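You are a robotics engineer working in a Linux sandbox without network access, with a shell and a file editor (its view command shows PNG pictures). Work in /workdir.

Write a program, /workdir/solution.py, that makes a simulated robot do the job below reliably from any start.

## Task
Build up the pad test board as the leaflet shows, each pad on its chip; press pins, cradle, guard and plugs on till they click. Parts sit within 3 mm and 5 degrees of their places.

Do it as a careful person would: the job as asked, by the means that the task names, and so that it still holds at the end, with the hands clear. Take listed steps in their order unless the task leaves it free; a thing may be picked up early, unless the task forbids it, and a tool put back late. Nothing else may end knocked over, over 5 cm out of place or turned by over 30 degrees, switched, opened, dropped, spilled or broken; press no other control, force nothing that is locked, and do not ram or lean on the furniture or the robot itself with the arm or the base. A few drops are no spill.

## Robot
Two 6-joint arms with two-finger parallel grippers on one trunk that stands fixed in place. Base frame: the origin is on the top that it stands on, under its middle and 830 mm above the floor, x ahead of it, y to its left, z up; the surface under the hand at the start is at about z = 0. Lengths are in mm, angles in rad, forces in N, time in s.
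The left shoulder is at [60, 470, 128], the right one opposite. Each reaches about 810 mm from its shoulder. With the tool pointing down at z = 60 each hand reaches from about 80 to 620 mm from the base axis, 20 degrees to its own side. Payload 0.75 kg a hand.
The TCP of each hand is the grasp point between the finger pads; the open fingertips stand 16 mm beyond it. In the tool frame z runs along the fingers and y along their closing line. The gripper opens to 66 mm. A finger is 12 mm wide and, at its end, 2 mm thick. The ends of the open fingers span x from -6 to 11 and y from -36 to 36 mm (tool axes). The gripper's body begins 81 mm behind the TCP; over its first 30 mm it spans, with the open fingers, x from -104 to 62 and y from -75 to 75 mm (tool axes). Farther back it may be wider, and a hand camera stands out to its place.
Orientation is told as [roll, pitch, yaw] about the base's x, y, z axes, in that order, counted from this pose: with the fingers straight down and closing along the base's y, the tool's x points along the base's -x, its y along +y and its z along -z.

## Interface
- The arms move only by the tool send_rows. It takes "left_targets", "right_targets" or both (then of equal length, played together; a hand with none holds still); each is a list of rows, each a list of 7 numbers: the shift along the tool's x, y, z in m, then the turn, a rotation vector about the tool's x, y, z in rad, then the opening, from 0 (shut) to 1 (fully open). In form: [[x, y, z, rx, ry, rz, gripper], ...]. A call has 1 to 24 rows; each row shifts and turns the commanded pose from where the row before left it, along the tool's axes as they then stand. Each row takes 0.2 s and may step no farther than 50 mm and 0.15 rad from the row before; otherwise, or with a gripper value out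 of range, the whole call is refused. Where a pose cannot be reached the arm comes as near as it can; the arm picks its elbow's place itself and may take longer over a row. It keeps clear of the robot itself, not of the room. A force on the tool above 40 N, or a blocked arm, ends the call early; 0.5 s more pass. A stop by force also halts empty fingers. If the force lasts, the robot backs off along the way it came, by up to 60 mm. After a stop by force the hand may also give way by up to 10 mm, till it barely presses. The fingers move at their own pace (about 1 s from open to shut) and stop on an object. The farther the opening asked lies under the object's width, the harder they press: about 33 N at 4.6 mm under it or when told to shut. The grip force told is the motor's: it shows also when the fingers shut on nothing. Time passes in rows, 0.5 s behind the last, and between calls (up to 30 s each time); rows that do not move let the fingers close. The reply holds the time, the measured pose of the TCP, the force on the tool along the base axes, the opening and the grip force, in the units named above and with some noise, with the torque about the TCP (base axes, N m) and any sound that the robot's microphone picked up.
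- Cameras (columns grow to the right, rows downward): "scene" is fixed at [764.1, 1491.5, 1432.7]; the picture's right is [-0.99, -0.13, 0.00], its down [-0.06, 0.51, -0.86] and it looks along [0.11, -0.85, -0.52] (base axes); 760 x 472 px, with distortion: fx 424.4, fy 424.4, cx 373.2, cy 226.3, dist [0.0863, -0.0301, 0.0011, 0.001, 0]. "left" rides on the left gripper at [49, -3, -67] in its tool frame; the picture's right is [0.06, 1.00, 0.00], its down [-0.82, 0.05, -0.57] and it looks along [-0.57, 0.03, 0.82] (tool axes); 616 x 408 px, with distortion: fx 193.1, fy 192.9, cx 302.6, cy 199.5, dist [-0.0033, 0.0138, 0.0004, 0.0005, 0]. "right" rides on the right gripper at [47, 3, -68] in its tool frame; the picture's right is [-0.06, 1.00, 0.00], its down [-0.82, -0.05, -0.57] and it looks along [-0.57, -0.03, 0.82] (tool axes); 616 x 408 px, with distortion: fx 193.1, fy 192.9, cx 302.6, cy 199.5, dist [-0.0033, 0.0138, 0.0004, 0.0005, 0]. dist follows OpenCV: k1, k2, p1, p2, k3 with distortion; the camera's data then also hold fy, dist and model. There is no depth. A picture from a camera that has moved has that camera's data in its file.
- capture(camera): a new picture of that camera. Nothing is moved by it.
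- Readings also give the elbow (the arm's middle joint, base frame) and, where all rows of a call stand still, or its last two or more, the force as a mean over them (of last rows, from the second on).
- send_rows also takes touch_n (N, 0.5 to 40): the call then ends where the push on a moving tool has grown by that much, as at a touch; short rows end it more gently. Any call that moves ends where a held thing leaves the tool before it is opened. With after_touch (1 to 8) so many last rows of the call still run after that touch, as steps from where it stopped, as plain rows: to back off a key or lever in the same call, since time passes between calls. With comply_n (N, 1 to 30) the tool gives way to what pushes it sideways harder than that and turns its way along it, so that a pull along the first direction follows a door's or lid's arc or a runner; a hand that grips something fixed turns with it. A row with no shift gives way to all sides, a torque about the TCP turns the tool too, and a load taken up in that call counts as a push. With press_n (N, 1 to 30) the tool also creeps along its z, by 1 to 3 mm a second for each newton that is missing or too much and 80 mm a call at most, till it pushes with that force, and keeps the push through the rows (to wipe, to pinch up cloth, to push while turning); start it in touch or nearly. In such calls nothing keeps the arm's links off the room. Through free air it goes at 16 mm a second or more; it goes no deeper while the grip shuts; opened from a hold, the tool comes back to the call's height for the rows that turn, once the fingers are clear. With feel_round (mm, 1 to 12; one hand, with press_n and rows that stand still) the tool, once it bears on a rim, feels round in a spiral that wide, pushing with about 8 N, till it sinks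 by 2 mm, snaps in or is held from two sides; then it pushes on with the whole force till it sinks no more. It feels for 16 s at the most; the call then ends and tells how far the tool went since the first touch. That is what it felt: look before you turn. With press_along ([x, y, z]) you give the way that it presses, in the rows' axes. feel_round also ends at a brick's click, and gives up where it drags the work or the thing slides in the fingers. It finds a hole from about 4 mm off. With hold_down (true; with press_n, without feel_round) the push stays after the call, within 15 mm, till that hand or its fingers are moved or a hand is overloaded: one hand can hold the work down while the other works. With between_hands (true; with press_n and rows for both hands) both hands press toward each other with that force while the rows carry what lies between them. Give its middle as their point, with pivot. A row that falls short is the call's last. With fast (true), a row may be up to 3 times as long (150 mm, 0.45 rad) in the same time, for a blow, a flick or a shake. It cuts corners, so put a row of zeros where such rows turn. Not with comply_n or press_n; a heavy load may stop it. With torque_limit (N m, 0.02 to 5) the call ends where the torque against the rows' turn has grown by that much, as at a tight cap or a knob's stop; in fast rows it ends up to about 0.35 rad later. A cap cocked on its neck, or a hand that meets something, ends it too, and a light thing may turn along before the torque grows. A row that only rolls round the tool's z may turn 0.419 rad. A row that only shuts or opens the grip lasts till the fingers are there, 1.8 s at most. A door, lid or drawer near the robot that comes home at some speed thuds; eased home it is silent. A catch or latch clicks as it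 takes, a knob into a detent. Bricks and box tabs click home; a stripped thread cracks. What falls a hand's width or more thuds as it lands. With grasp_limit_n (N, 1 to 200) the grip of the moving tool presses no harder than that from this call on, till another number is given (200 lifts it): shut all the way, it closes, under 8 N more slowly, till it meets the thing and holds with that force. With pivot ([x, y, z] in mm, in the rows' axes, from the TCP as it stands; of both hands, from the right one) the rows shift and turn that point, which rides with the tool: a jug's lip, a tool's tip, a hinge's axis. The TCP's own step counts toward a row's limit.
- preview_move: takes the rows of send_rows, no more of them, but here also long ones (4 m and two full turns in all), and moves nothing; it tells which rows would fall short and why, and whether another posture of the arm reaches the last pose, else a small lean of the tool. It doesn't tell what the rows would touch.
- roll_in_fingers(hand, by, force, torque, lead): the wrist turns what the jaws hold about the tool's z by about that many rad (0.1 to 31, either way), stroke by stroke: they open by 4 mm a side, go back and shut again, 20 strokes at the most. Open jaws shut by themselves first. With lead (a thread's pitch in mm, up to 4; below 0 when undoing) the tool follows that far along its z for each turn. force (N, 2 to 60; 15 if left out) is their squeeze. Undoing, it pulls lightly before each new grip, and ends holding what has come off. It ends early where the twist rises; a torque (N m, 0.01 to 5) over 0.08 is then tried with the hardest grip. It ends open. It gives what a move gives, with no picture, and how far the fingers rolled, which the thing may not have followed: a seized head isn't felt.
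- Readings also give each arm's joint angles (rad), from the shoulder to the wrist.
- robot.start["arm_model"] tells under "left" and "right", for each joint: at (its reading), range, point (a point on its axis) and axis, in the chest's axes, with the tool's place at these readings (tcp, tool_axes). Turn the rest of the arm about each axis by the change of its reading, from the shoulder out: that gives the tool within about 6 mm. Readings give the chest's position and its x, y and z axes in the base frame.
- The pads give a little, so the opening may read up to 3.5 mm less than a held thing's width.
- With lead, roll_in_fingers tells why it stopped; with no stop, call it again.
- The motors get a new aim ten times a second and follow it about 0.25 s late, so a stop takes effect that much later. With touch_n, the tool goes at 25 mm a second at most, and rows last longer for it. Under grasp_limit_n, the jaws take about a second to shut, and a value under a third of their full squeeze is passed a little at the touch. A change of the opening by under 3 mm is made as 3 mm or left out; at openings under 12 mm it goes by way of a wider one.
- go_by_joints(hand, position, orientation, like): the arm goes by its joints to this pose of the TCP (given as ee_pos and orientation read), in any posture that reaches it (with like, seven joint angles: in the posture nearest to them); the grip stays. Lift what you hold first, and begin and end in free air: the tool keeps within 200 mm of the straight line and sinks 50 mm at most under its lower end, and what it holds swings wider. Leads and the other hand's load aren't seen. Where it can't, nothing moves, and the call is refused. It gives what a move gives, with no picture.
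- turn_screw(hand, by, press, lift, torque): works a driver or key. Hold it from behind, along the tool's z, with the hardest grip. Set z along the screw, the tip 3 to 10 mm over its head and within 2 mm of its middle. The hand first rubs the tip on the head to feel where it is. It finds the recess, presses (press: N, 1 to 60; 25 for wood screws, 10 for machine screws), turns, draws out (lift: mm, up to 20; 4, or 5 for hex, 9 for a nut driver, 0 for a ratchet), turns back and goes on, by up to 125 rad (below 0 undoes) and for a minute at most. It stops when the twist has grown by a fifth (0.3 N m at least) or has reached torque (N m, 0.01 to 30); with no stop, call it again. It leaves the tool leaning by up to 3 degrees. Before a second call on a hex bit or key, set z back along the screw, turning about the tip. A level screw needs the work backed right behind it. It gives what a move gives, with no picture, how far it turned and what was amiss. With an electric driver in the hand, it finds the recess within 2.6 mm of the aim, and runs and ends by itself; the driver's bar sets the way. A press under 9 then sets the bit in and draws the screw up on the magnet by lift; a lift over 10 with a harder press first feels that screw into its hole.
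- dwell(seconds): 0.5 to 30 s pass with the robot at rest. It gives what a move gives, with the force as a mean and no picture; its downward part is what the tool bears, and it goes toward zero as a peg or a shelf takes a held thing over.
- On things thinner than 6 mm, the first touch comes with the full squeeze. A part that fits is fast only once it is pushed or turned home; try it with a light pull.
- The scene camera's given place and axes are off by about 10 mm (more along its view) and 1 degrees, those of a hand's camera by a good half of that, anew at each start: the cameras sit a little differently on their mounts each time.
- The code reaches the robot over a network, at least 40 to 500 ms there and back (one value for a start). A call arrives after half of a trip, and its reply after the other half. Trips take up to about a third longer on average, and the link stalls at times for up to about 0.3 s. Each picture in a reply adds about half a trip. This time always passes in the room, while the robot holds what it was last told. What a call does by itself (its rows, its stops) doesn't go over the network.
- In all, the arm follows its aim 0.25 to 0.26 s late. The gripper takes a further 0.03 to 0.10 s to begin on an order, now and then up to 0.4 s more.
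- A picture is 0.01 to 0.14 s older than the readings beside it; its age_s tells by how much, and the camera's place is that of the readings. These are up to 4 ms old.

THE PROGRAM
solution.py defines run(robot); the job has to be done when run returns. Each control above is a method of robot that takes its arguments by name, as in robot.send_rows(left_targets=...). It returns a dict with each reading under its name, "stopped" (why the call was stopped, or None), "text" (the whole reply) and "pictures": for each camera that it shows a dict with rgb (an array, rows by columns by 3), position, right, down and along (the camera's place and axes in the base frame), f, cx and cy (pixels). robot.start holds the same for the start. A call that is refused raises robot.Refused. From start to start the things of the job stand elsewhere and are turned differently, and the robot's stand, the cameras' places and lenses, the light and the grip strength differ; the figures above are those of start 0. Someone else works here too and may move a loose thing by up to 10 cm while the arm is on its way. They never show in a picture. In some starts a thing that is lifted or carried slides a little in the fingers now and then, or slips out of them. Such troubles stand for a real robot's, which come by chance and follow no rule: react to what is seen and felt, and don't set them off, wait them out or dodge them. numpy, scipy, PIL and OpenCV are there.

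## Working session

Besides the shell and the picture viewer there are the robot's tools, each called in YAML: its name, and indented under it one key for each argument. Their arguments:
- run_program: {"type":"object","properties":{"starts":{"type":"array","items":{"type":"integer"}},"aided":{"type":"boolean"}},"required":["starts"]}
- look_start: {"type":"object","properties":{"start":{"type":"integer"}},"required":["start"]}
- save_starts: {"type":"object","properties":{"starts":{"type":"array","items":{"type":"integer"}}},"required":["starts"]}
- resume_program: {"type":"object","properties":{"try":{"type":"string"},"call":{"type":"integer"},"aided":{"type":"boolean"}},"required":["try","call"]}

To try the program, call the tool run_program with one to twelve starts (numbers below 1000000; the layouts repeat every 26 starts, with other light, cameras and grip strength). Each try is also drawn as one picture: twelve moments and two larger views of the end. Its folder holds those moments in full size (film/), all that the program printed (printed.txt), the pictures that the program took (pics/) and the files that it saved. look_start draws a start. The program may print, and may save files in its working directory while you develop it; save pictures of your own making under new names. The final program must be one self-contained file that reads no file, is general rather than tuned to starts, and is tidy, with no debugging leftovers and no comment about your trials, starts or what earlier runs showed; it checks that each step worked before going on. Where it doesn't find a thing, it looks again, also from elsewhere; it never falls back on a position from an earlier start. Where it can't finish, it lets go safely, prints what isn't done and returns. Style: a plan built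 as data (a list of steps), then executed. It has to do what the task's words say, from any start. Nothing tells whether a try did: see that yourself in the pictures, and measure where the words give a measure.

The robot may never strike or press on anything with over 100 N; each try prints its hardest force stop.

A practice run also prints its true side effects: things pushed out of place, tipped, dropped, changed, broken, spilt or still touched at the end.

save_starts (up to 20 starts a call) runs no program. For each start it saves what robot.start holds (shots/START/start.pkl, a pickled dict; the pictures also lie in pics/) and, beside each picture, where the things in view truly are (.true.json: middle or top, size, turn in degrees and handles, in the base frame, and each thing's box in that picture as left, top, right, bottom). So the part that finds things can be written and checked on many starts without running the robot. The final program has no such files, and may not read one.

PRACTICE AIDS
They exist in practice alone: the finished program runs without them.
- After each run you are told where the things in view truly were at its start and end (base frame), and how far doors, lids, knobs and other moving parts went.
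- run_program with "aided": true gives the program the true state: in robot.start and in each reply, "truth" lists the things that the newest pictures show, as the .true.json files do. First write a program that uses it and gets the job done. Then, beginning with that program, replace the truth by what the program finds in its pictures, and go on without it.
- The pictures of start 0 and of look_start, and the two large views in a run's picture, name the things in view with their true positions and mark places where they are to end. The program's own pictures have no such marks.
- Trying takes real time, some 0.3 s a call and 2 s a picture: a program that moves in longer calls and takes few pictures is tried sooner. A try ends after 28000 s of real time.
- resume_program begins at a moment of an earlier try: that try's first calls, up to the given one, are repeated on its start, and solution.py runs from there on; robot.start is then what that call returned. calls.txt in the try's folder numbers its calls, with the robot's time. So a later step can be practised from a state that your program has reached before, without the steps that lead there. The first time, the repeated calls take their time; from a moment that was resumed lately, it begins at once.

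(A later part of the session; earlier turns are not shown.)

```bash
cd /workdir && sed -n 930,946p runs/063_start2623/calls.txt | cut -c1-200; cat src/f_arm.py; grep -n "^#93[0-9]\|#93[0-9]" runs/063_start2623/trace.txt | cut -c1-200 | head -20
```

```text
930 1688.3 s send_rows
931 1689.5 s send_rows
932 1690.7 s send_rows
933 1691.9 s send_rows
934 1693.0 s send_rows
935 1694.3 s send_rows
936 1695.7 s send_rows
937 1697.7 s send_rows
938 1699.6 s send_rows
939 1701.0 s send_rows
940 1702.6 s send_rows
941 1703.9 s dwell
942 1704.2 s capture
943 1705.7 s send_rows
944 1706.9 s dwell
945 1707.2 s capture
946 1713.2 s send_rows


# ---------------------------------------------------------------- arm control

OPEN = 66.0
STIFFNESS = np.array([160, 220, 250, 55, 115, 15]) * 1000
# How far a small step of each joint may miss (rad) when it goes on the way it went, and when it turns back.
SCATTER_ON = np.array([0.3, 0.7, 0.5, 1.2, 0.9, 1.5]) / 1000
SCATTER_BACK = np.array([0.6, 4.0, 1.5, 2.0, 1.5, 2.5]) / 1000


class Setback(Exception):
    """Something went wrong; its text tells what."""


def play(q):
    """How far each joint's aim has to lead it before its friction lets it move."""
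    lean = max(np.sin(q[1]), -0.4)
    return np.array([2.5, 16.5 + 12 * lean, 5 - 2 * lean, 2, 2.8, 3]) / 1000


def sag(q):
    """Where each joint's aim lies from the joint when it just bears the arm's weight."""
    return np.array([0, -15 - 23 * max(np.sin(q[1]), -0.4), -9, 0, 0, 0]) / 1000


class Arm:
    """One arm: what it reads, what its motors aim at, and how both differ from the truth."""

    def __init__(self, robot, name):
        self.robot, self.name = robot, name
        self.told = Linkage(robot.start["arm_model"][name], robot.start["chest position"])
        self.link, self.width, self.load, self.clicks = copy.copy(self.told), OPEN, None, 0
        self.mount = inverse(self.read(robot.start)) @ camera_pose(robot.start["pictures"][name])
        self.lens, self.aim, self.strain = self.mount, self.q + sag(self.q), np.zeros(6)
        self.failures = []

    def read(self, reply):
        orientation = Rotation.from_euler("xyz", reply[self.name + "_orientation"]).as_matrix()
        tool = pose(orientation @ DOWNWARD, reply[self.name + "_ee_pos"])
        self.q = self.told.solve(tool)[0]
        self.opening = reply[self.name + "_opening"]
        self.force = np.array(reply[self.name + "_ft_force"])
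        self.reply = reply
        self.clicks += "snap" in reply["text"] or "click" in reply["text"]
        heard(self, reply)  #D
        return tool

    @property
    def tool(self):
        return self.link.forward(self.q)

    @property
    def lead(self):
        """How far each joint's aim lies ahead of it, against friction or against what the tool touches."""
        return self.aim - self.q - sag(self.q)

    @property
    def has_load(self):
        return self.opening > max(self.load.girth - 4, 1)

    @property
    def astray(self):
        """Whether the arm has got into another posture than the one that the tool's pose is taken to mean."""
        return np.abs(np.array(self.reply[self.name + "_joint angles"])[JOINTS] - self.q).max() > 0.3

    def unwind(self, q):
        """Go by the joints to a posture, from any other."""
        tool = self.told.forward(q)
        orientation = Rotation.from_matrix(tool[:3, :3] @ DOWNWARD).as_euler("xyz")
        self.read(self.robot.go_by_joints(hand=self.name, position=tool[:3, 3].tolist(), orientation=orientation.tolist(),
                                          like=np.insert(q, 2, 0).tolist()))
        self.aim = self.q + sag(self.q)

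    def send(self, aims, rest=1, **options):
        """Take the motors' aim through these joint angles, then rest; False if it was cut short."""
        steps = []
        for aim in aims:
            for count in itertools.count(1):
                poses = self.told.forward(np.linspace(self.aim, aim, count + 1))
                moves = np.array([to_twist(inverse(a) @ b) for a, b in zip(poses, poses[1:])])
                if norm(moves[:, :3], axis=1).max() < 48 and norm(moves[:, 3:], axis=1).max() < 0.145:
                    break
            steps.extend(moves)
            self.aim = aim
        rows = [[*(step[:3] / 1000).tolist(), *step[3:].tolist(), float(self.width / OPEN)]
                for step in steps + [np.zeros(6)] * rest]
        for first in range(0, len(rows), 24):
            self.read(self.robot.send_rows(**{self.name + "_targets": rows[first:first + 24]}, **options))
            if self.reply["stopped"] or "out of reach" in self.reply["text"]:
                self.aim = self.q + (0 if self.reply["stopped"] else sag(self.q))
                return False
        return True

    def follow(self, path, rest=1, **options):
        """Go through joint angles, leading each joint by its play."""
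        path, lead, aims = np.vstack([self.q, path]), self.lead, []
        for before, after in zip(path, path[1:]):
            lead = np.where(np.abs(after - before) > 3e-4, np.sign(after - before) * play(after), 0.6 * lead)
            aims.append(after + sag(after) + lead)
        if not self.send(aims, rest, **options):
            return False
        if np.abs(path[-1] - path[0]).max() > 0.1:
            self.aim = self.q + sag(self.q) + 0.7 * lead
        return True

    def line(self, target, pace=25.0):
        """Move the tool straight to a pose, by pace mm a row."""
        return self.follow(self.link.solve(between(self.tool, target, pace))[0])

    def error(self, target, point):
        """How far a point of the tool lies from its place at the target pose."""
        return apply(self.tool, point) - apply(target, point)

    def creep(self, target, point, span, leeway=0, push=None):
        """One small step that is likeliest to bring a point of the tool, and what lies span mm beside it, to its
        place at the target pose, give or take leeway mm. Joints that would only add scatter stay.

        With push, the point also leans down with that force; without, it is taken to move freely."""
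        levers, axes = self.link.levers(self.q, apply(self.tool, point))
        tolerance = spread(np.array((0.15, 0.15, 0.3)) + leeway, (0.6, 0.6, 0.15 / span / DEG))
        matrix = np.hstack([levers, axes]).T / tolerance[:, None]
        error = np.r_[-self.error(target, point), to_twist(target @ inverse(self.tool))[3:]] / tolerance
        used = np.array(list(itertools.product((0, 1), repeat=6)))
        steps = np.linalg.pinv(matrix * used[:, None]) @ error
        scatter = used * np.where(steps * self.lead > 0, SCATTER_ON, SCATTER_BACK) * norm(matrix, axis=0)
        step = steps[(np.square(steps @ matrix.T - error) + np.square(scatter)).sum(1).argmin()]
        if np.abs(step).max() > 0.4 or self.told.extent(self.q + step).max() > 1:
            raise Setback(f"the {self.name} arm can't reach there")
        moving, limit = np.abs(step) > 3e-4, play(self.q)
        lead = np.where(moving, np.sign(step) * limit, 0.6 * np.clip(self.lead - self.strain, -limit, limit))
        self.strain = -(push or 0) * levers[:, 2] / STIFFNESS
        if not self.send([self.q + 0.9 * step + sag(self.q) + lead + self.strain]):
            return False
        if push is None:
            self.aim = self.aim + 0.5 * moving * (lead - self.lead)
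        return True

    def settle(self, target, point, span=8, across=0.3, tries=9):
        """Glide down to a pose in ever shorter steps, till a point of the tool is within across mm of its place."""
        for _ in range(tries):
            error, rotation = self.error(target, point), to_twist(target @ inverse(self.tool))[3:]
            trace(self, "settle", error, rotation / DEG, 1000 * self.lead, self.force)  #D
            if abs(error[2]) < max(across, 0.8) and np.hypot(norm(error[:2]), span * rotation[2]) < across:
                return True
            height = max(error[2] / 2 - 1, 0)
            if self.force[2] > 15 or not self.creep(shift(z=height) @ target, point, span, 0.2 * height):
                break
        return False

    def lower(self, target, point, force, until, span=8, stride=2.0):
        """Go straight down till a point of the tool is until mm above its place at the target pose, till something
        clicks, or till it leans with that force on what holds it up; gives the height that is left."""
        clicks, push, height = self.clicks, max(self.force[2] - 12, 0), self.error(target, point)[2]
        for _ in range(40):
            if height < until + 0.3 or self.clicks > clicks or self.force[2] > force or push > force + 6:
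                break
            before, down = height, min(stride, height - until + 0.5)
            moved = self.creep(shift(z=height - down) @ target, point, span, push=push)
            height = self.error(target, point)[2]
            trace(self, "lower", self.error(target, point), to_twist(target @ inverse(self.tool))[3:] / DEG, push, self.force)  #D
            push = max(push + 3.5 * np.clip(1 - 1.5 * (before - height) / down, -1, 1), 0)
            if not moved:
                break
        return height

    def relax(self):
        """Stop leaning on what lies under the tool."""
        if self.force[2] > 8:
            upward = np.sign(self.link.levers(self.q, self.tool[:3, 3])[0][:, 2]) * (0, 1, 1, 0, 1, 0)
            self.send(np.linspace(self.aim, self.q + sag(self.q) + 0.3 * upward * play(self.q), 3)[1:])
        self.strain = np.zeros(6)

    def grip(self, width, **options):
        self.width = np.clip(width, 0, OPEN)
        return self.send([], **options)

    def look(self):
        self.read(self.robot.dwell(seconds=0.5))
        return Shot(self.robot.capture(camera=self.name)["pictures"][self.name], self)
286:#930 lower [0.23 0.32 3.48] [-0.08 -0.15 -0.13] 0 [5.2 -6.3 3.3]
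287:#931 lower [0.28 0.32 1.38] [-0.05 -0.03 -0.03] 0 [5.9 -6 4.4]
288:#932 lower [0.28 0.32 1.38] [-0.05 -0.03 -0.03] 0 [3.1 -4.2 2.1]
289:#933 lower [0.28 0.33 0.88] [-0.05 -0.03 -0.03] 3.50 [9.3 -9.9 8.2]
290:#934 lower [0.15 0.3 0.73] [0.51 0.08 -0.11] 5.69 [2 -1.4 7.2]
291:#935 lower [0.05 0.3 0.63] [0.51 0.08 -0.11] 8.77 [1.7 -0.3 16]
```

```bash
cd /workdir && cat src/e_qkinds.py src/l_moves.py; ls runs/063_start2623 | head -50
```

```text
FINGERTIP = np.array([3.5, 0, 16.4])
# A hold is the tool's pose in a part's frame, with its cost, and its further cost for mounting the part.
Hold = namedtuple("Hold", "pose cost final")


def solids(*boxes):
    """Boxes that a hand must stay out of, each as x, y, length, width, bottom, top."""
    return np.array([[(x - l / 2, y - w / 2, low), (x + l / 2, y + w / 2, high)] for x, y, l, w, low, high in boxes])


def box_holds(top, floors):
    """Ways to hold a block by its sides, the fingertips reaching down to one of the floors."""
    holds = []
    for rank, floor in enumerate(floors):
        for tilt in np.array([0, 8, -8, 16, -16, 24, -24, 32, -32, 40, -40, 48, -48]) * DEG:
            rotation, middle = DOWNWARD @ turn("y", tilt)[:3, :3], (floor + top) / 2
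            tip = middle * UP + rotation[:, 2] * (middle - floor - 4.9 * abs(np.sin(tilt))) / np.cos(tilt)
            holds.append(Hold(pose(rotation, tip - rotation @ FINGERTIP), 2 * tilt ** 2 + 0.5 * rank, 3 * tilt ** 2))
    return holds


def rod_holds(head):
    """Ways to hold a rod by its head, from along its axis to square to it and beyond.

    Only those that leave its tip on the camera's side are good for putting it in."""
    holds = []
    for tilt in (0, 15, 30, 40, 45, 50, 55, 60, 70, 83, 90, 97, 110, 120, 130):
        for signed in {tilt, -tilt}:
            rotation = DOWNWARD @ turn("y", signed * DEG)[:3, :3]
            tip = head * UP + rotation[:, 2] * (3.5 if tilt > 20 else 5)
            holds.append(Hold(pose(rotation, tip - rotation @ FINGERTIP), 0, 0 if signed <= 0 else np.inf))
    return holds


def presses(top):
    """Ways to set the fingertips on the middle of a part's top."""
    holds = []
    for tilt in np.arange(-40, 41, 10) * DEG:
        rotation = DOWNWARD @ turn("y", tilt)[:3, :3]
        edge = FINGERTIP - (4 * np.sign(rotation[2, 0].round(3)), 0, 0)
        holds.append(Hold(pose(rotation, top * UP - rotation @ edge), 4 * tilt ** 2, 0))
    return holds


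class Kind:
    """What all things of one sort share.

    levels are the heights of its plainest edges as it lies; paint is a word or a range of hues with their least
    saturation, which shows at its spots and not at its foils; turns tells how many turns about its upright leave it
    the same; flanks are the heights at which the sides of a rod show well."""

    def __init__(self, name, draw, size, bulk=None, levels=(), paint=None, turns=1, width=0, holds=()):
        self.name, self.size, self.levels, self.paint = name, np.array(size), levels, paint
        self.width, self.holds, self.middle, self.round = width, holds, size[2] / 2 * UP, turns > 4
        self.solids = solids(*(bulk or [(0, 0, size[0], size[1], 0, size[2])]))
        self.turns = np.array([turn("z", 2 * np.pi * k / turns) for k in range(turns)])
        girth = np.sqrt(max(size))
        self.shape, self.sketch = draw(girth / 5), draw(girth / 2.2)
        self.squeeze, self.holes, self.ground, self.flanks = 200, (), 8, ()
        self.rests, self.rise, self.spots, self.foils = [np.eye(4)], 0, [self.middle[None]], []
        self.head = (size[2] - 8) * UP if self.round else self.middle
        self.skin = np.vstack([lattice(*((a, b, int((b - a) / girth) + 2) for a, b in box.T)) for box in self.solids[:9]])


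def on_axis(*groups):
    return [np.outer(heights, UP) for heights in groups]


def pad_kind(name, thickness, paint):
    kind = Kind(name, lambda pitch: pad_shape(pitch, thickness), (24, 24, thickness),
                levels=[14], paint=paint, turns=4, width=24, holds=box_holds(thickness, [0.3 * thickness]))
    kind.rests, kind.rise, kind.squeeze = [np.eye(4), shift(z=8)], 2, 15
    return kind


def plug_kind(name, paint):
    kind = Kind(name, plug_shape, (13, 13, 32), [(0, 0, 12.6, 12.6, 10, 32), (0, 0, 3.8, 3.8, 0, 10)],
                levels=[6], paint=paint, turns=72, width=12.6, holds=rod_holds(23))
    kind.spots, kind.flanks = on_axis((13, 17), (25, 29)), [(2, 4, 6, 8), (12, 18, 24, 30)]
    kind.foils = [lattice((0, 0, 1), *spans) for spans in (
        [(-9, -9, 1), (14, 28, 3)], [(9, 9, 1), (14, 28, 3)], [(-3, 3, 2), (37, 39, 2)], [(-5, 5, 2), (3, 5, 2)])]
    kind.rests = [shift(z=6.4) @ turn("y", 90 * DEG) @ shift(z=-21), shift(z=32) @ turn("y", np.pi)]
    return kind


BOARD = Kind("board", board_shape, (200, 116, 44), levels=[20], bulk=[
    (0, 0, 200, 116, 0, 19.6), (-36, 12, 26, 26, 0, 25.6), (0, 12, 26, 26, 0, 27.6), (36, 12, 26, 26, 0, 23.6),
    (-66, 12, 10, 46, 0, 31), (66, 12, 10, 46, 0, 31), (-74, 12, 6, 6, 0, 44), (74, 12, 6, 6, 0, 44),
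    (-40, -39, 15, 15, 0, 31.7), (0, -39, 15, 15, 0, 31.7), (40, -39, 15, 15, 0, 31.7)])
SINK_TRAY = Kind("heat sink tray", lambda pitch: tray_shape(pitch, 230, 180, (-75, -25, 25, 75)), (230, 220, 26),
                 [(0, 88, 180, 22, 0, 26), *((x, -65, 20, 20, 0, 15) for x in (-65, 0, 65))],
                 levels=[6, 24])
FAN_TRAY = Kind("fan tray", lambda pitch: tray_shape(pitch, 260, 140, (-55, 0, 55)), (260, 220, 26),
                [(0, 88, 140, 22, 0, 26)], levels=[6, 24])
BOARD.ground = 19.6
SINK_TRAY.holes = [(x, 88, 11) for x in (-75, -25, 25, 75)]
FAN_TRAY.holes = [(x, 88, 16.3) for x in (-55, 0, 55)]
LEAFLET = Kind("leaflet", leaflet_shape, (420, 193, 265), levels=[6, 264], bulk=[(0, 0, 430, 203, 0, 10)] + [
    (0, 6.4 * step - 12, 430, 178 - 12.8 * step, 0, 22.2 * (step + 1)) for step in range(12)])
SIGN = Kind("sign", sign_shape, (200, 90, 110), [(0, 0, 220, 110, 0, 60), (0, 0, 220, 65, 0, 120)],
            levels=[6, 110], paint=(20, 62, 0.4), turns=2)
POST = Kind("camera post", Shape, (100, 100, 800), [
    (0, 0, 96, 52, 0, 42), (0, 0, 52, 96, 0, 42), (0, 0, 80, 80, 0, 42), (0, 0, 66, 66, 0, 140), (-30, 0, 120, 60, 90, 800)])

FOOT = Kind("robot's foot", Shape, (260, 260, 14), [(0, 0, 270, 130, 0, 20), (0, 0, 130, 270, 0, 20), (0, 0, 220, 220, 0, 20)])

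BLUE_PAD = pad_kind("blue pad", 6, (178, 225, 0.2))
PINK_PAD = pad_kind("pink pad", 4, (-55, 15, 0.12))
YELLOW_PAD = pad_kind("yellow pad", 8, (36, 66, 0.25))
SINK = Kind("heat sink", sink_shape, (164, 56, 30), [(0, 0, 164, 56, 0, 6), (0, 0, 90, 50, 0, 30)],
            levels=[6, 28], turns=2, width=50, holds=box_holds(30, [9, 16]))
PIN = Kind("pin", pin_shape, (14, 14, 42), [(0, 0, 13, 13, 30, 42), (0, 0, 9, 9, 15, 30), (0, 0, 3.6, 3.6, 0, 15)],
           levels=[6], paint="black", turns=72, width=13, holds=rod_holds(36))
PIN.rests = [shift(z=5.6) @ turn("y", 83 * DEG) @ shift(z=-26), shift(z=42) @ turn("y", np.pi)]
PIN.spots, PIN.foils = on_axis((5, 8, 11, 16), (33, 36, 39)), on_axis(range(19, 28))
PIN.flanks = [(3, 8, 12, 16), (31, 34, 38, 41)]
CRADLE = Kind("cradle", cradle_shape, (97, 57, 23),
              levels=[21], paint=(185, 230, 0.25), turns=2, width=57, holds=box_holds(23, [4, 11]))
CRADLE.spots = [lattice((-45, 45, 3), (-25, 25, 2), (23, 23, 1))]
FAN = Kind("fan", fan_shape, (40, 40, 20), levels=[21], paint="black", turns=4, width=40, holds=box_holds(20, [10]))
FAN.spots, FAN.foils = ([lattice((-far, far, 2), (-far, far, 2), (20, 20, 1))] for far in (16, 3))
GUARD = Kind("guard", guard_shape, (92, 48, 15),
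             levels=[14], turns=2, width=48, holds=box_holds(15, [3.5, 8.5]))
RED_PLUG = plug_kind("red plug", (-18, 10, 0.35))
WHITE_PLUG = plug_kind("white plug", "white")
ORANGE_PLUG = plug_kind("orange plug", (17, 62, 0.35))
PLUGS = RED_PLUG, WHITE_PLUG, ORANGE_PLUG


# ---------------------------------------------------------------- moving and looking

# Where a hand overlooks the bench: azimuth toward the middle, distance from the shoulder, height, lean and roll.
LOOKOUTS = [(-5, 300, 320, 5, 20), (40, 270, 330, 0, -30), (90, 250, 330, 0, -20), (72, 440, 310, 5, 30),
            (58, 500, 310, 20, -10), (40, 440, 310, 5, -40), (35, 570, 310, 35, 0), (18, 480, 310, 15, 40),
            (10, 570, 310, 35, -10), (-5, 450, 310, 10, -30)]
OUTER_LOOKOUTS = [(-5, 450, 310, 10, -30), (-40, 430, 320, 10, 0), (-65, 330, 340, 0, 30), (-95, 330, 340, 0, 0)]


def lookout(arm, azimuth, distance, height, lean, roll):
    side = arm.link.side
    above = shift(*arm.told.stand[:2, 3]) @ turn("z", side * azimuth * DEG) @ shift(distance, 0, height)
    return arm.link.solve(above @ turn("y", -lean * DEG) @ turn("z", side * roll * DEG) @ pose(DOWNWARD))[0]


def sweep(arm, q):
    """Swing to a posture at its height, above everything on the bench."""
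    way = np.linspace(arm.q, q, int(np.abs(q - arm.q).max() / 0.1) + 3)[1:]
    if not arm.follow(at_height(arm.link, way, arm.link.forward(q)[2, 3])):
        raise Setback(f"the {arm.name} arm met something")


def go(scene, arm, q, but=()):
    """Take an arm, with what it holds, to a posture along a free way."""
    way = scene.route(arm, q, but)
    if way is None:
        raise Setback(f"the {arm.name} arm has no free way")
    if not arm.follow(way):
        raise Setback(f"the {arm.name} arm was stopped: {arm.reply['stopped']}")


def park(scene, arm):
    home = lookout(arm, *LOOKOUTS[0])
    if np.abs(arm.q - home).max() > 0.15:
        go(scene, arm, home)


def make_way(scene, arm):
    park(scene, scene.other(arm))


def open_hand(arm):
    if arm.width != OPEN and not arm.load:
        arm.grip(OPEN)


def look_at(scene, arm, point, distance, but=(), anyhow=False):
    """A picture of a point, from that distance or as near to it as may be."""
    open_hand(arm)
    for q in scene.views(arm, point, distance, scene.rng, but, anyhow)[:8]:
        if scene.route(arm, q) is not None:
            go(scene, arm, q)
            return [arm.look()]
    return []


def look_aside(scene, arm, by=45):
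    """A picture from beside the place where the arm is."""
    for step in ((0, by, 0), (0, -by, 0), (by, 0, -10), (-by, 0, -10), (0, by, -30), (0, -by, -30)):
        q, reach = arm.link.solve(arm.tool @ shift(*step))
        if within_reach(q, reach) and np.abs(q - arm.q).max() < 0.6 and scene.room(arm, q, arm.opening).min() > 8:
            arm.follow([q])
            return [arm.look()]
    return []
calls.txt
film
film.png
pics
printed.txt
solution.py
state_0.pkl
state_1.pkl
state_10.pkl
state_11.pkl
state_12.pkl
state_13.pkl
state_14.pkl
state_15.pkl
state_16.pkl
state_17.pkl
state_18.pkl
state_19.pkl
state_2.pkl
state_3.pkl
state_4.pkl
state_5.pkl
state_6.pkl
state_7.pkl
state_8.pkl
state_9.pkl
state_end.pkl
trace.txt
views.pkl
```

```bash
cd /workdir && cat src/e_parts.py | sed -n 1,101p; python pv.py 063_start2623 912 942 945 2>&1 | tail -3; cat pv.py
```

```text
# ---------------------------------------------------------------- the parts

def finger_shape(opening):
    shape = Shape(1.2)
    for side in (-1, 1):
        near, far, root, back, shoulder = (np.array(
            [(8.35, -0.1, 16.35), (-1.37, -0.1, 16.38), (-18.1, 4.6, -30), (8.35, 2.04, 16.35),
             (13.6, 13.7, -10)]) + (0, opening / 2, 0)) * (1, side, 1)
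        shape.line(near, far).line(far, root).line(back, shoulder)
    return shape


def board_shape(pitch):
    shape = Shape(pitch).box(0, 0, 198.5, 114.3, 0, 17.7, "top").frame(0, 0, 180, 100, 19.6)
    for x, top in ((-36, 25.6), (0, 27.6), (36, 23.6)):
        shape.box(x, 12, 26, 26, 19.6, top, "top")
    for side in (-1, 1):
        for y in (-6, 30):
            shape.rod(side * 66, y, 10.5, 19.6, 31.1, "top sides").ring(side * 66, y, 4.2, 31.1)
        shape.rod(side * 74, 12, 5.9, 19.6, 40, "sides")
    for x in (-40, 0, 40):
        shape.rod(x, -39, 16, 19.6, 31.7).ring(x, -39, 4.4, 31.7)
    return shape


def pad_shape(pitch, thickness):
    return Shape(pitch).box(0, 0, 23.8, 23.8, 0.1, thickness - 0.1)


def sink_shape(pitch):
    shape = Shape(pitch).box(0, 0, 163.6, 55.6, 0, 6, "top foot")
    for side in (-1, 1):
        shape.ring(side * 74, 0, 6.8, 6).ring(side * 66, -18, 5.2, 6).ring(side * 66, 18, 5.2, 6)
        shape.box(0, side * 24, 89.6, 2.1, 6, 30, "top corners")
    shape.landmarks = len(shape.points)
    for y in range(-18, 19, 6):
        shape.box(0, y, 89.6, 2.1, 6, 30, "top")
    return shape


def cradle_shape(pitch):
    shape = Shape(pitch).frame(0, 0, 97, 57, 23).box(0, 0, 97, 57, 0, 15, "foot")
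    for side in (-1, 1):
        shape.frame(side * 22, 0, 41.5, 41.5, 23).frame(side * 22, 0, 41.5, 41.5, 15)
        shape.ring(side * 22, 0, 34, 15)
        shape.box(0, side * 24.6, 97, 7.8, 0, 23, "").box(side * 45.6, 0, 5.8, 57, 0, 23, "")
        shape.line((48.5, side * 28.5, 0), (48.5, side * 28.5, 23))
        shape.line((-48.5, side * 28.5, 0), (-48.5, side * 28.5, 23))
    return shape.box(0, 0, 2.5, 57, 0, 23, "")


def guard_shape(pitch):
    shape = Shape(pitch).box(0, 0, 92.6, 48.3, 0.3, 15).frame(0, 0, 86.5, 42.5, 15)
    shape.landmarks = len(shape.points)
    for bar in range(-5, 6):
        for side in (-1.2, 1.2):
            shape.line((bar * 7.22 + side, -21, 15), (bar * 7.22 + side, 21, 15))
    return shape


def fan_shape(pitch):
    return Shape(pitch).box(0, 0, 39.5, 39.5, 0.3, 19.8).ring(0, 0, 36.4, 19.8).ring(0, 0, 14.6, 20)


def pin_shape(pitch):
    shape = Shape(0.55 * pitch, 29).cone(0, 0, 1.5, 3.6, 0, 1.8).rod(0, 0, 3.6, 1.8, 15, "sides")
    return shape.rod(0, 0, 9.6, 15.4, 16.9, "foot sides").rod(0, 0, 7, 17, 30, "").rod(0, 0, 13, 30.2, 42)


def plug_shape(pitch):
    shape = Shape(0.55 * pitch, 10).cone(0, 0, 1.5, 3.8, 0, 1.8).rod(0, 0, 3.8, 1.8, 10, "sides")
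    return shape.rod(0, 0, 13, 10.2, 32)


def tray_shape(pitch, length, rack, holes):
    shape = Shape(pitch).box(0, 0, length, 220, 0, 8, "top").box(0, 88, rack, 22, 8, 26.5, "top")
    for x in holes:
        shape.ring(x, 88, 4.5, 26.5)
    return shape


def leaflet_shape(pitch):
    shape = Shape(pitch).line((-210, -96, 2), (210, -96, 2)).line((-210, 57, 264), (210, 57, 264))
    for side in (-210, 210):
        shape.line((side, -96, 2), (side, 57, 264))
    for step in range(12):
        front = -96 + 12.75 * (step + 1)
        shape.box(0, (front + 62) / 2, 420, 62 - front, 0, 22 * (step + 1), "")
    return shape


def sign_shape(pitch):
    shape = Shape(pitch).line((-100, 0, 110), (100, 0, 110))
    for side in (-45, 45):
        shape.line((-100, side, 1), (100, side, 1))
        shape.line((-100, side, 1), (-100, 0, 110)).line((100, side, 1), (100, 0, 110))
    for step in range(4):
        shape.box(0, 0, 200, 67.5 - 21 * step, 0, 27 * (step + 1), "")
    return shape
from devlib import *
# pv.py run call... : crops of the board in the pictures taken at (or before) these calls
run=sys.argv[1]; sc=state(run,os.environ.get('S','end')); F=run_pics(run); T=[]
P=np.array(eval(os.environ['P'])) if 'P' in os.environ else apply(sc.board.pose,(0,0,35))
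for c in sys.argv[2:]:
    f=file_at(run,int(c)); s=pic_shot(sc,f); o=crop(s,P,float(os.environ.get('H',120)),420,float(os.environ.get('G',.8)))
    cv2.putText(o,c,(5,15),0,.5,(255,255,0)); T.append(o)
T+=[0*T[0]]*(-len(T)%4 if len(T)>4 else 0)
cv2.imwrite('v/vv.png',np.vstack([np.hstack(T[i:i+4]) for i in range(0,len(T),4)])[...,::-1])
```

View /workdir/v/vv.png

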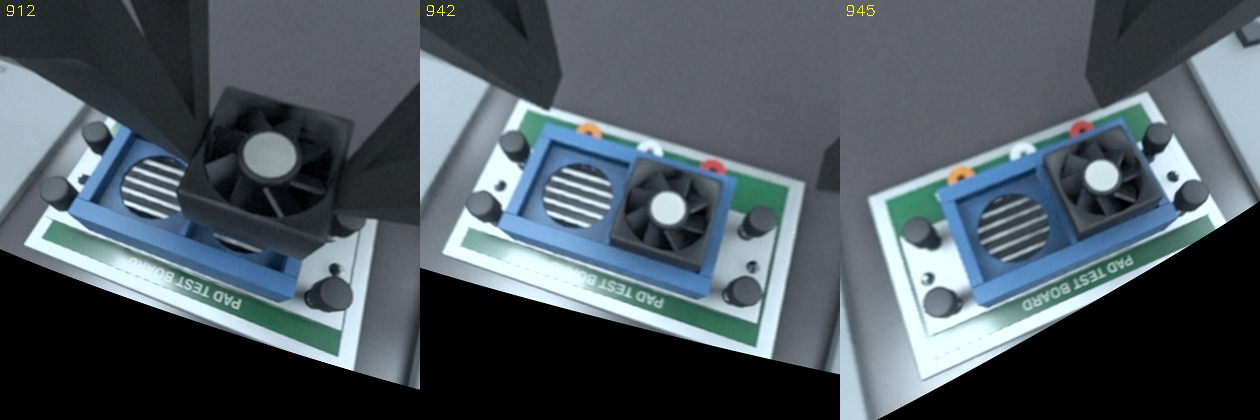

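```bash
cd /workdir && awk '/== \[16\]/,/== \[17\]/' runs/063_start2614/printed.txt | cut -c1-170 | grep -v "taken"; awk '/== \[15\]/,/== \[16\]/' runs/063_start2625/printed.txt | cut -c1-170 | grep -v "taken\| held "
```

```text
== [16] press the white plug in call 1086 t=1823
  #1088 move white plug Move right 1.39 True
  #1095 approach white plug [0.8 0.06 0.03 0]
  #1095 then Move 1.39 True
  #1107 at 1.44 [0.88 0.09 -1.14] 41.10 24.60 [1.7 -2.7 2.3]
  #1108 shut 11.60
  #1114 held 0.73 0.73 111 [-0.88 -0.09 -0.72 -0.01 7.21 -0] [-0.92 -0.09 -0.72 -0.01 7.35 -0]
press the white plug in: the white plug is held awkwardly
  #1123 move white plug Move right 1.46 True
  #1132 approach white plug [0.75 0.07]
  #1132 then Move 1.45 True
  #1137 at 0.31 [0.24 -0.49 -0.2] 40.14 24.60 [-3.6 -4.1 4.7]
  #1138 shut 11.60
  #1144 held 0.84 0.84 111 [1.11 -0.17 -1.37 -0.03 7.04 -0] [1.1 -0.17 -1.38 -0.03 7.2 0]
press the white plug in: the white plug is held awkwardly
  #1156 move white plug Move right 3.77 False
  #1165 approach white plug [0.65 0.01]
  #1165 then Move 3.78 False
  #1175 at -0.39 [-0.02 0.54 0.4] 1.16 24.60 [-3.8 -5.8 -2.5]
  #1176 shut 11.60
  #1187 move white plug Move right 1.41 True
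  #1196 approach white plug [0.7 0]
  #1196 then Move 1.41 True
  #1212 at 0.77 [0.76 0.81 -0.36] 41.03 24.60 [2 -0.6 5.3]
  #1213 shut 11.60
  #1219 held 0.77 0.77 107 [2.5 -0.34 -1.85 -0.2 5.47 -0] [2.42 -0.34 -1.9 -0.19 6.06 -0]
press the white plug in: the white plug is held awkwardly
  #1232 move white plug Move left 1.39 True
  #1240 approach white plug [0.67 0]
  #1240 then Move 1.41 True
  #1255 at 1.42 [0.93 -0.59 -1.1] 30.93 24.60 [-3.6 5.4 3.1]
  #1256 shut 11.60
  #1264 held 0.70 0.70 114 [2.67 0.21 0.16 0.09 -3.42 0] [3.21 0.21 0.09 0.1 -3.72 0]
  #1267 held 0.73 0.73 230 [1.22 0.25 0.49 0.16 -4.34 -0] [1.26 0.26 0.49 0.2 -4.39 0]
  #1267 board 0.61 1211 [-0.48 -0.33 -0.64 0.48 0.68 0.9]
  #1270 over [0.49 0.59 -0.54]
  #1274 over [0.02 -0.21 -0.17]
  #1281 in [0 0] 1.10 [0.28 -0.85 1.1]
  #1286 TEXT left heard: snap
  #1286 pushed 0.10 1 [-1 -6.2 22] [-0.08 -0.23 0.1]
  #1296 board 0.61 1561 [0.06 -0.83 -0 -1.56 -0.3 0.03]
  #1296 mounted 0.63 0.66 256 [0.24 -0.89 -1.83 -1.89 -0.49 0]
  #1296 ok 207s cpu 13s 323MB
== [17] press the orange plug in call 1296 t=2192
== [15] press the red plug in call 1233 t=2503
  #1341 red plug [0.56 0.25 0.25 0.23 0.21]
  #1350  closer [658 103 6.95] 0.52
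  #1357  closer [490 264 13] 0.17
  #1363  closer [521 300 12] 0.20
  #1369  closer [660 103 4.27] 0.47
  #1375  closer [521 300 12] 0.12
  #1377 move red plug Push left 10.38 False
  #1385 approach red plug [0.63 0.27 0 0]
  #1385 move red plug Move left 3.34 True
  #1393 approach red plug [0.44 0.31]
  #1399 approach red plug [0.52 0.14]
  #1399   refit 0.34 [-0.53 -1.1 -7.82]
  #1400 move red plug Move left 6.43 False
  #1408 approach red plug [0.62 0.2 0]
press the red plug in: the red plug doesn't show clearly
  #1411 move red plug Move left 1.56 True
  #1419 approach red plug [0.46]
  #1425 approach red plug [0.42 0.12]
  #1425   refit 0.36 [-0.05 0.07 -1.38]
  #1426 move red plug Push left 11.99 False
  #1434 approach red plug [0.82]
  #1434 move red plug Move left 3.61 True
  #1442 approach red plug [0.41 0.19]
  #1448 approach red plug [0.44 0.38 0.03]
  #1448   refit 0.36 [-1.08 0.15 0.67]
press the red plug in: the red plug doesn't show clearly
  #1452 move red plug Push left 10.85 False
  #1460 approach red plug [0.79 0.27 0]
  #1460 move red plug Move left 3.28 True
  #1468 approach red plug [0.46]
  #1474 approach red plug [0.63 0.05]
  #1474   refit 0.37 [3.13 0.1 0.24]
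  #1475 move red plug Move left 7.22 False
  #1483 approach red plug [0.61 0.39 0]
press the red plug in: the red plug doesn't show clearly
  #1486 move red plug Move left 1.62 True
  #1494 approach red plug [0.42 0.14]
  #1500 approach red plug [0.55 0.14]
  #1500   refit 0.42 [1.64 -0.44 -6.17]
  #1501 move red plug Move left 7.87 False
  #1509 approach red plug [0.78 0.24]
  #1509 move red plug Move left 3.41 True
  #1517 approach red plug [0.5]
press the red plug in: the red plug doesn't show clearly
  #1520 move red plug Move left 6.28 False
  #1528 approach red plug [0.62 0.15 0]
  #1528 move red plug Move left 3.59 True
  #1536 approach red plug [0.49 0.33]
  #1542 approach red plug [0.38 0.11]
  #1542   refit 0.44 [0 -0.05 -0.06]
  #1543 then Move 1.40 True
  #1554 at 0.47 [0.08 0.58 -0.55] 40.28 24.60 [4 -4.5 -1]
  #1555 shut 11.50
  #1564 board 0.64 845 [0.69 0.63 1.43 0.63 0.27 0.25]
  #1568 over [0.3 -0.17 0.42]
  #1572 over [0.35 0.01 -0.53]
  #1583 in [0 0] 0.42 [0.81 0.3 0.42]
  #1592 TEXT left heard: snap
  #1592 pushed -0.62 1 [4.4 -0.2 34] [1.55 0.87 -0.62]
  #1602 board 0.70 983 [0.27 -0.32 -0.24 -0.27 -0.03 -0.05]
  #1602 mounted 0.61 0.38 262 [-0.09 -0.35 -0.81 -0.18 0.43 0]
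  #1602 ok 428s cpu 85s 310MB
== [16] press the white plug in call 1602 t=3351
```

```bash
cd /workdir && cat src/k_grasp.py
```

```text
# ---------------------------------------------------------------- choosing grasps

Move = namedtuple("Move", "cost arm hold opening pick goal")
Push = namedtuple("Push", "cost arm pick way goal")
Picks = namedtuple("Picks", "costs postures openings holds")
HOPELESS, DETOUR = 100.0, 3.0


def upright(kind, where):
    """The same pose, with a lying rod rolled so that its y axis is level."""
    return along(where[:3, 3], where[:3, 2]) if is_lying(kind, where) else where


def symmetries(kind, where):
    """The poses in which a thing is the same to a hand whose fingers close level."""
    return upright(kind, where) @ (kind.turns[::36] if is_lying(kind, where) else kind.turns)


def tool_costs(bench, arm, tools, openings, but, slack=2, near=None):
    """The costs and joint angles of coming down to tool poses; beyond HOPELESS, they tell how far from possible.

    slack is how far the hand may seem to cut into things; near is a posture to stay close to."""
    q, reach = arm.link.solve(tools)
    inside = np.minimum(q - LOWEST, HIGHEST - q)
    inside[:, 3:] = np.minimum(inside, HIGHEST - np.abs(arm.link.solve(shift(z=40) @ tools)[0]))[:, 3:]
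    cost = (np.square(ramp(inside, 0.3, 0)).sum(1) + ramp(reach, 560, REACH)
            + 0.1 * np.square(q[:, 3]) + 0.02 * np.square(q[:, 5]) + (1 + tools[:, 2, 2]))
    cost += 0 if near is None else 2 * ramp(np.abs(q - near).max(1), 0.2, 0.6)
    cost += sum(2 * ramp(np.abs(q - failure).max(1), 0.25, 0.1) for failure in arm.failures)
    excess = np.max([(reach - REACH) / 3, -50 * inside.min(1), 50 * (tools[:, 2, 2] + 0.55 - 0.05 * slack)], 0)
    reached = excess < 0
    if reached.any():
        wary = bench.wariness(np.median(tools[reached] @ np.r_[FINGERTIP, 1], 0)[:3])
        room = np.minimum(*(bench.room(arm, each, np.broadcast_to(openings, len(q))[reached], but, wary) for each in (
            q[reached], at_height(arm.link, q[reached], tools[reached, 2, 3] + 20))))
        room[:, 0] += 2.5
        cost[reached] += 18 * np.square(ramp(room, 3, -6)).sum(1)
        excess[reached] = -slack - room.min(1)
    return np.where(excess > 0, HOPELESS + excess, cost), q


def hold_costs(bench, arm, kind, where, holds, opening, but, slack=2, near=None):
    """For each hold of a thing at this pose: the best way for the hand to be there with that opening."""
    tools = symmetries(kind, where) @ np.array(holds)[:, None]
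    costs, q = tool_costs(bench, arm, tools.reshape(-1, 4, 4), opening, but, slack, near)
    costs = np.where(costs < HOPELESS, costs, np.inf).reshape(tools.shape[:2])
    best = np.arange(len(costs)), costs.argmin(1)
    return Picks(costs[best], q.reshape(*costs.shape, 6)[best], np.full(len(holds), opening), np.array(holds))


def square_picks(bench, arm, thing, where, near=None):
    """For each of a part's holds the best way to take it, with less room beside the fingers where need be."""
    kind, options = thing.kind, []
    holds, tight = np.array([hold.pose for hold in kind.holds]), 1 if kind.round else 2
    for left, right, cost in ((6, 6, 0), (3, 3, 0.6), (tight, 6, 1.1), (6, tight, 1.1)):
        if not options or min(option.costs.min() for option in options) > cost + 0.8:
            opening = min(kind.width + left + right, OPEN)
            picks = hold_costs(bench, arm, kind, where, holds @ shift(y=(right - left) / 2), opening, [thing], near=near)
            options.append(Picks(picks.costs + cost + [hold.cost for hold in kind.holds], *picks[1:3], holds))
    best = np.argmin([option.costs for option in options], 0), np.arange(len(holds))
    return Picks(*(np.array(column)[best] for column in zip(*options)))


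def straddle(kind, where, tools, margins):
    """Tool poses, moved along their closing lines, and openings that leave these two margins beside a part."""
    rim = apply(where, kind.shape.edges(apply(inverse(where), 5000 * UP))[0])
    rim = np.vstack([rim[rim[:, 2] > rim[:, 2].min() + depth - 1] - depth * UP for depth in (0, 6, 12)])
    spans = []
    for some in np.array_split(tools, 12):
        x, y, z = np.moveaxis((rim - some[:, None, :3, 3]) @ some[:, :3, :3] - FINGERTIP, -1, 0)
        passed = (z < 1) & (x > 0.36 * z - 7) & (x < 7 - 0.2 * z)
        spans.append(np.c_[np.where(passed, y, 99).min(1), np.where(passed, y, -99).max(1)])
    low, high = np.transpose(np.vstack(spans) + margins * (-1, 1))
    tools[:, :3, 3] += tools[:, :3, 1] * (low + high)[:, None] / 2
    return tools, high - low


def askew_picks(bench, arm, thing, where, near=None):
    """Ways to take a part that lies too far off or too near a wall: the hand comes turned, rolled or off the
    middle, and the part turns into the fingers as they shut."""
    kind, rng = thing.kind, np.random.default_rng(0)
    places, square = symmetries(kind, where), np.array([hold.pose for hold in kind.holds])
    # Each way is a shift along the part, one along the fingers, a turn, a roll and the margins beside the part.
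    low, high, usual, scale = np.transpose(
        [(-17, 5, 0, 8), (-1.5, 1, 0, 1), (-0.8, 0.8, 0, 0.26), (-0.55, 0.55, 0, 0.2)] + 2 * [(0, 6, 6, 4)]
        if kind.round else
        [(10 - kind.size[0] / 2, kind.size[0] / 2 - 10, 0, 20), (-2, 3, 0, 2), (-0.6, 0.6, 0, 0.2), (-0.18, 0.18, 0, 0.08)]
        + 2 * [(2, 6, 6, 3)])
    ways, seeds = np.tile(usual, (1600, 1)), rng.integers((len(places), len(square)), size=(1600, 2))
    for share in (0.3, 0.15, 0.08, 0.04):
        if len(ways) < 100:
            ways, seeds = np.tile(ways, (12, 1)), np.tile(seeds, (12, 1))
        ways[40:] = np.clip(ways[40:] + rng.normal(size=ways[40:].shape) * share * (high - low), low, high)
        holds = square[seeds[:, 1]]
        holds[:, 2 * kind.round, 3] += ways[:, 0]
        holds[:, :3, 3] += holds[:, :3, 2] * ways[:, 1:2]
        tools = places[seeds[:, 0]] @ holds
        skew = (Rotation.from_rotvec(ways[:, 2:3] * UP)
                * Rotation.from_rotvec(ways[:, 3:4] * np.cross(tools[:, :3, 1], UP))).as_matrix()
        lever = tools[:, :3, :3] @ (FINGERTIP - 3.5 * UP)
        tools[:, :3, 3] += lever - np.einsum("nij,nj->ni", skew, lever)
        tools[:, :3, :3] = skew @ tools[:, :3, :3]
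        tools, openings = straddle(kind, where, tools, ways[:, 4:])
        costs, q = tool_costs(bench, arm, tools, np.clip(openings, 0, OPEN), [thing], near=near)
        misfit = np.abs(openings - OPEN / 2 - 4) - OPEN / 2 + 4
        costs = np.where(misfit > 0, np.maximum(costs, HOPELESS) + misfit, costs)
        costs += np.square((ways - usual) / scale).sum(1) * np.where(costs < HOPELESS, 1, 0.1)
        best = np.argsort(costs)[:40]
        ways, seeds = ways[best], seeds[best]
    best = best[np.unique(seeds, axis=0, return_index=True)[1]]
    return Picks(np.where(costs < HOPELESS, costs, np.inf)[best], q[best], openings[best], holds[best])


def place_costs(bench, arm, thing, where, holds, wanted):
    costs = np.full(len(holds), np.inf)
    if np.any(wanted):
        costs[wanted] = hold_costs(bench, arm, thing.kind, where, holds[wanted], thing.kind.width + 6, [thing]).costs
    return costs


def cheapest(arm, picks, further, goal):
    total = picks.costs + further
    k = total.argmin()
    return Move(total[k], arm, picks.holds[k], picks.openings[k], picks.postures[k], goal)


def free_spots(scene, thing):
    """Poses in which a thing could lie well clear of all others."""
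    kind = thing.kind
    points = np.c_[scene.rng.uniform((60, -420), (760, 420), (4000, 2)), np.zeros(4000)]
    around = points[:, None] + lattice((-1, 1, 3), (-1, 1, 3), (0, 0, 1)) * (max(kind.size) / 2 + 12)
    levels = scene.level(around)
    good = (np.ptp(levels, axis=1) == 0) & (norm(points[:, :2] - scene.board.pose[:2, 3], axis=1) < 330)
    good &= scene.on_top(around).all(1)
    for other in scene.things:
        if other is not thing:
            good &= gaps(other.kind.solids, other.pose, around, np.zeros(9)) > 22
    return [flat(*point[:2], level, scene.rng.uniform(-np.pi, np.pi)) @ kind.rests[0]
            for point, level in zip(points[good], levels[good, 0])]


def pushed(thing, point, way):
    """Where a thing comes to lie when a point of it is pushed along a level way."""
    where, gyration = thing.pose, norm(thing.kind.size) / 3.8
    for share in np.arange(10) / 10:
        centre = apply(where, thing.kind.middle)
        lever = np.cross(UP, point + share * way - centre) / gyration
        slide = np.linalg.solve(np.eye(3) + np.outer(lever, lever), way / 10)
        where = shift(*centre + slide) @ turn("z", lever @ slide / gyration) @ shift(*-centre) @ where
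    return where


def pushing_posture(scene, arm, thing, point, way, near):
    """The cost and joint angles of the best way to set shut fingers before a point that is to be pushed."""
    tools = random_attitudes(scene.rng, 500, (-55, 55), 25)
    tools = tools[tools[:, :3, 2] @ unit(way) > -0.3]
    tools[:, :3, 3] = point - 12 * unit(way) - tools[:, :3, :3] @ FINGERTIP
    tools[:, 2, 3] += np.abs(tools[:, 2, :2]) @ (5, 2)
    costs, q = tool_costs(scene, arm, tools, 0, (), 0, near)
    for share in (0.5, 1):
        further = tool_costs(scene, arm, shift(*share * (way + 9 * unit(way))) @ tools, 0, [thing], 0)[0]
        costs = np.maximum(costs, further)
    return costs.min(), q[costs.argmin()]


def choose_push(scene, thing, arms, near):
    """The push with shut fingers that leaves a part easiest to grasp."""
    def clearance(where):
        points = apply(where, thing.kind.skin)
        return np.array([(points[:, 2] - scene.level(points)).min()] + [
            gaps(other.kind.solids, other.pose, points[None], 0 * points[:, 0])[0]
            for other in scene.things if other is not thing])

    best, skin = Push(np.inf, arms[0], None, None, None), apply(thing.pose, thing.kind.skin)
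    sideways = upright(thing.kind, thing.pose)[:2, 1]
    for quarter, place, length in itertools.product(range(4), (0.08, 0.5, 0.92), (25, 45, 70)):
        frame = flat(0, 0, 0, np.arctan2(sideways[1], sideways[0]) + quarter * np.pi / 2)
        x, y, z = apply(inverse(frame), skin).T
        across = y.min() + place * np.ptp(y)
        point, way = apply(frame, (x[np.abs(y - across) < 7].min(), across, 0)), length * frame[:3, 0]
        point[2] = scene.level(point + np.outer(np.linspace(-0.6, 1, 9), way)).max() + 1.5
        goal = pushed(thing, point, way)
        if (z[np.abs(y - across) < 7].max() < point[2] + 2.5 or goal[:2, 1] @ thing.pose[:2, 1] < 0.5
                or (clearance(goal) < np.minimum(clearance(thing.pose), 2) - 2).any()):
            continue
        centre = apply(goal, thing.kind.middle)
        venture = 0.1 * norm(centre - thing.centre) * (not scene.on_top(centre))
        for arm in arms:
            cost, q = pushing_posture(scene, arm, thing, point, way, near)
            cost += venture + DETOUR
            if cost < min(best.cost, HOPELESS):
                cost += min(askew_picks(scene, each, thing, goal).costs.min() for each in scene.arms) + DETOUR
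                best = min(best, Push(cost, arm, q, way + 9 * unit(way), goal), key=lambda push: push.cost)
    return best


def choose_move(scene, thing, seat, planned=None, limit=np.inf):
    """The best way to bring a thing to its seat, or else to a spot from where that is easy.

    Ways that cost more than limit are of no interest."""
    arms, near = ([planned.arm], planned.pick) if planned else (scene.arms, None)
    picks = {arm: square_picks(scene, arm, thing, thing.pose, near) for arm in arms}
    final = np.array([hold.final for hold in thing.kind.holds])
    seats = {arm: final + place_costs(scene, arm, thing, seat, picks[arms[0]].holds, np.isfinite(final))
             for arm in scene.arms}
    best = min((cheapest(arm, picks[arm], seats[arm], seat) for arm in arms), key=lambda move: move.cost)
    if min(best.cost, limit) > 2 * DETOUR and min(picks[arm].costs.min() for arm in arms) > DETOUR:
        for arm in arms:
            picks[arm] = Picks(*map(np.concatenate, zip(picks[arm], askew_picks(scene, arm, thing, thing.pose, near))))
    easiest = min(picks[arm].costs.min() for arm in arms)
    spots = [planned.goal] if isinstance(planned, Move) and planned.goal is not seat else []
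    for count, spot in enumerate(spots + free_spots(scene, thing) if easiest + 2 * DETOUR < best.cost else []):
        if min(best.cost, limit) < easiest + DETOUR + 0.7 + count / 30:
            break
        onward = min((square_picks(scene, arm, thing, spot).costs + seats[arm]).min() for arm in scene.arms)
        for arm in arms if onward / 2 + DETOUR + easiest < best.cost else []:
            places = place_costs(scene, arm, thing, spot, picks[arm].holds, np.isfinite(picks[arm].costs))
            best = min(best, cheapest(arm, picks[arm], places + onward / 2 + DETOUR, spot), key=lambda move: move.cost)
    wary = scene.wariness(thing.centre)
    if min(best.cost, limit) + 2 * wary > 4 * DETOUR and easiest + wary > 2 * DETOUR:
        push = choose_push(scene, thing, arms, near)
        return push if push.cost < best.cost + wary else best
    return best
```

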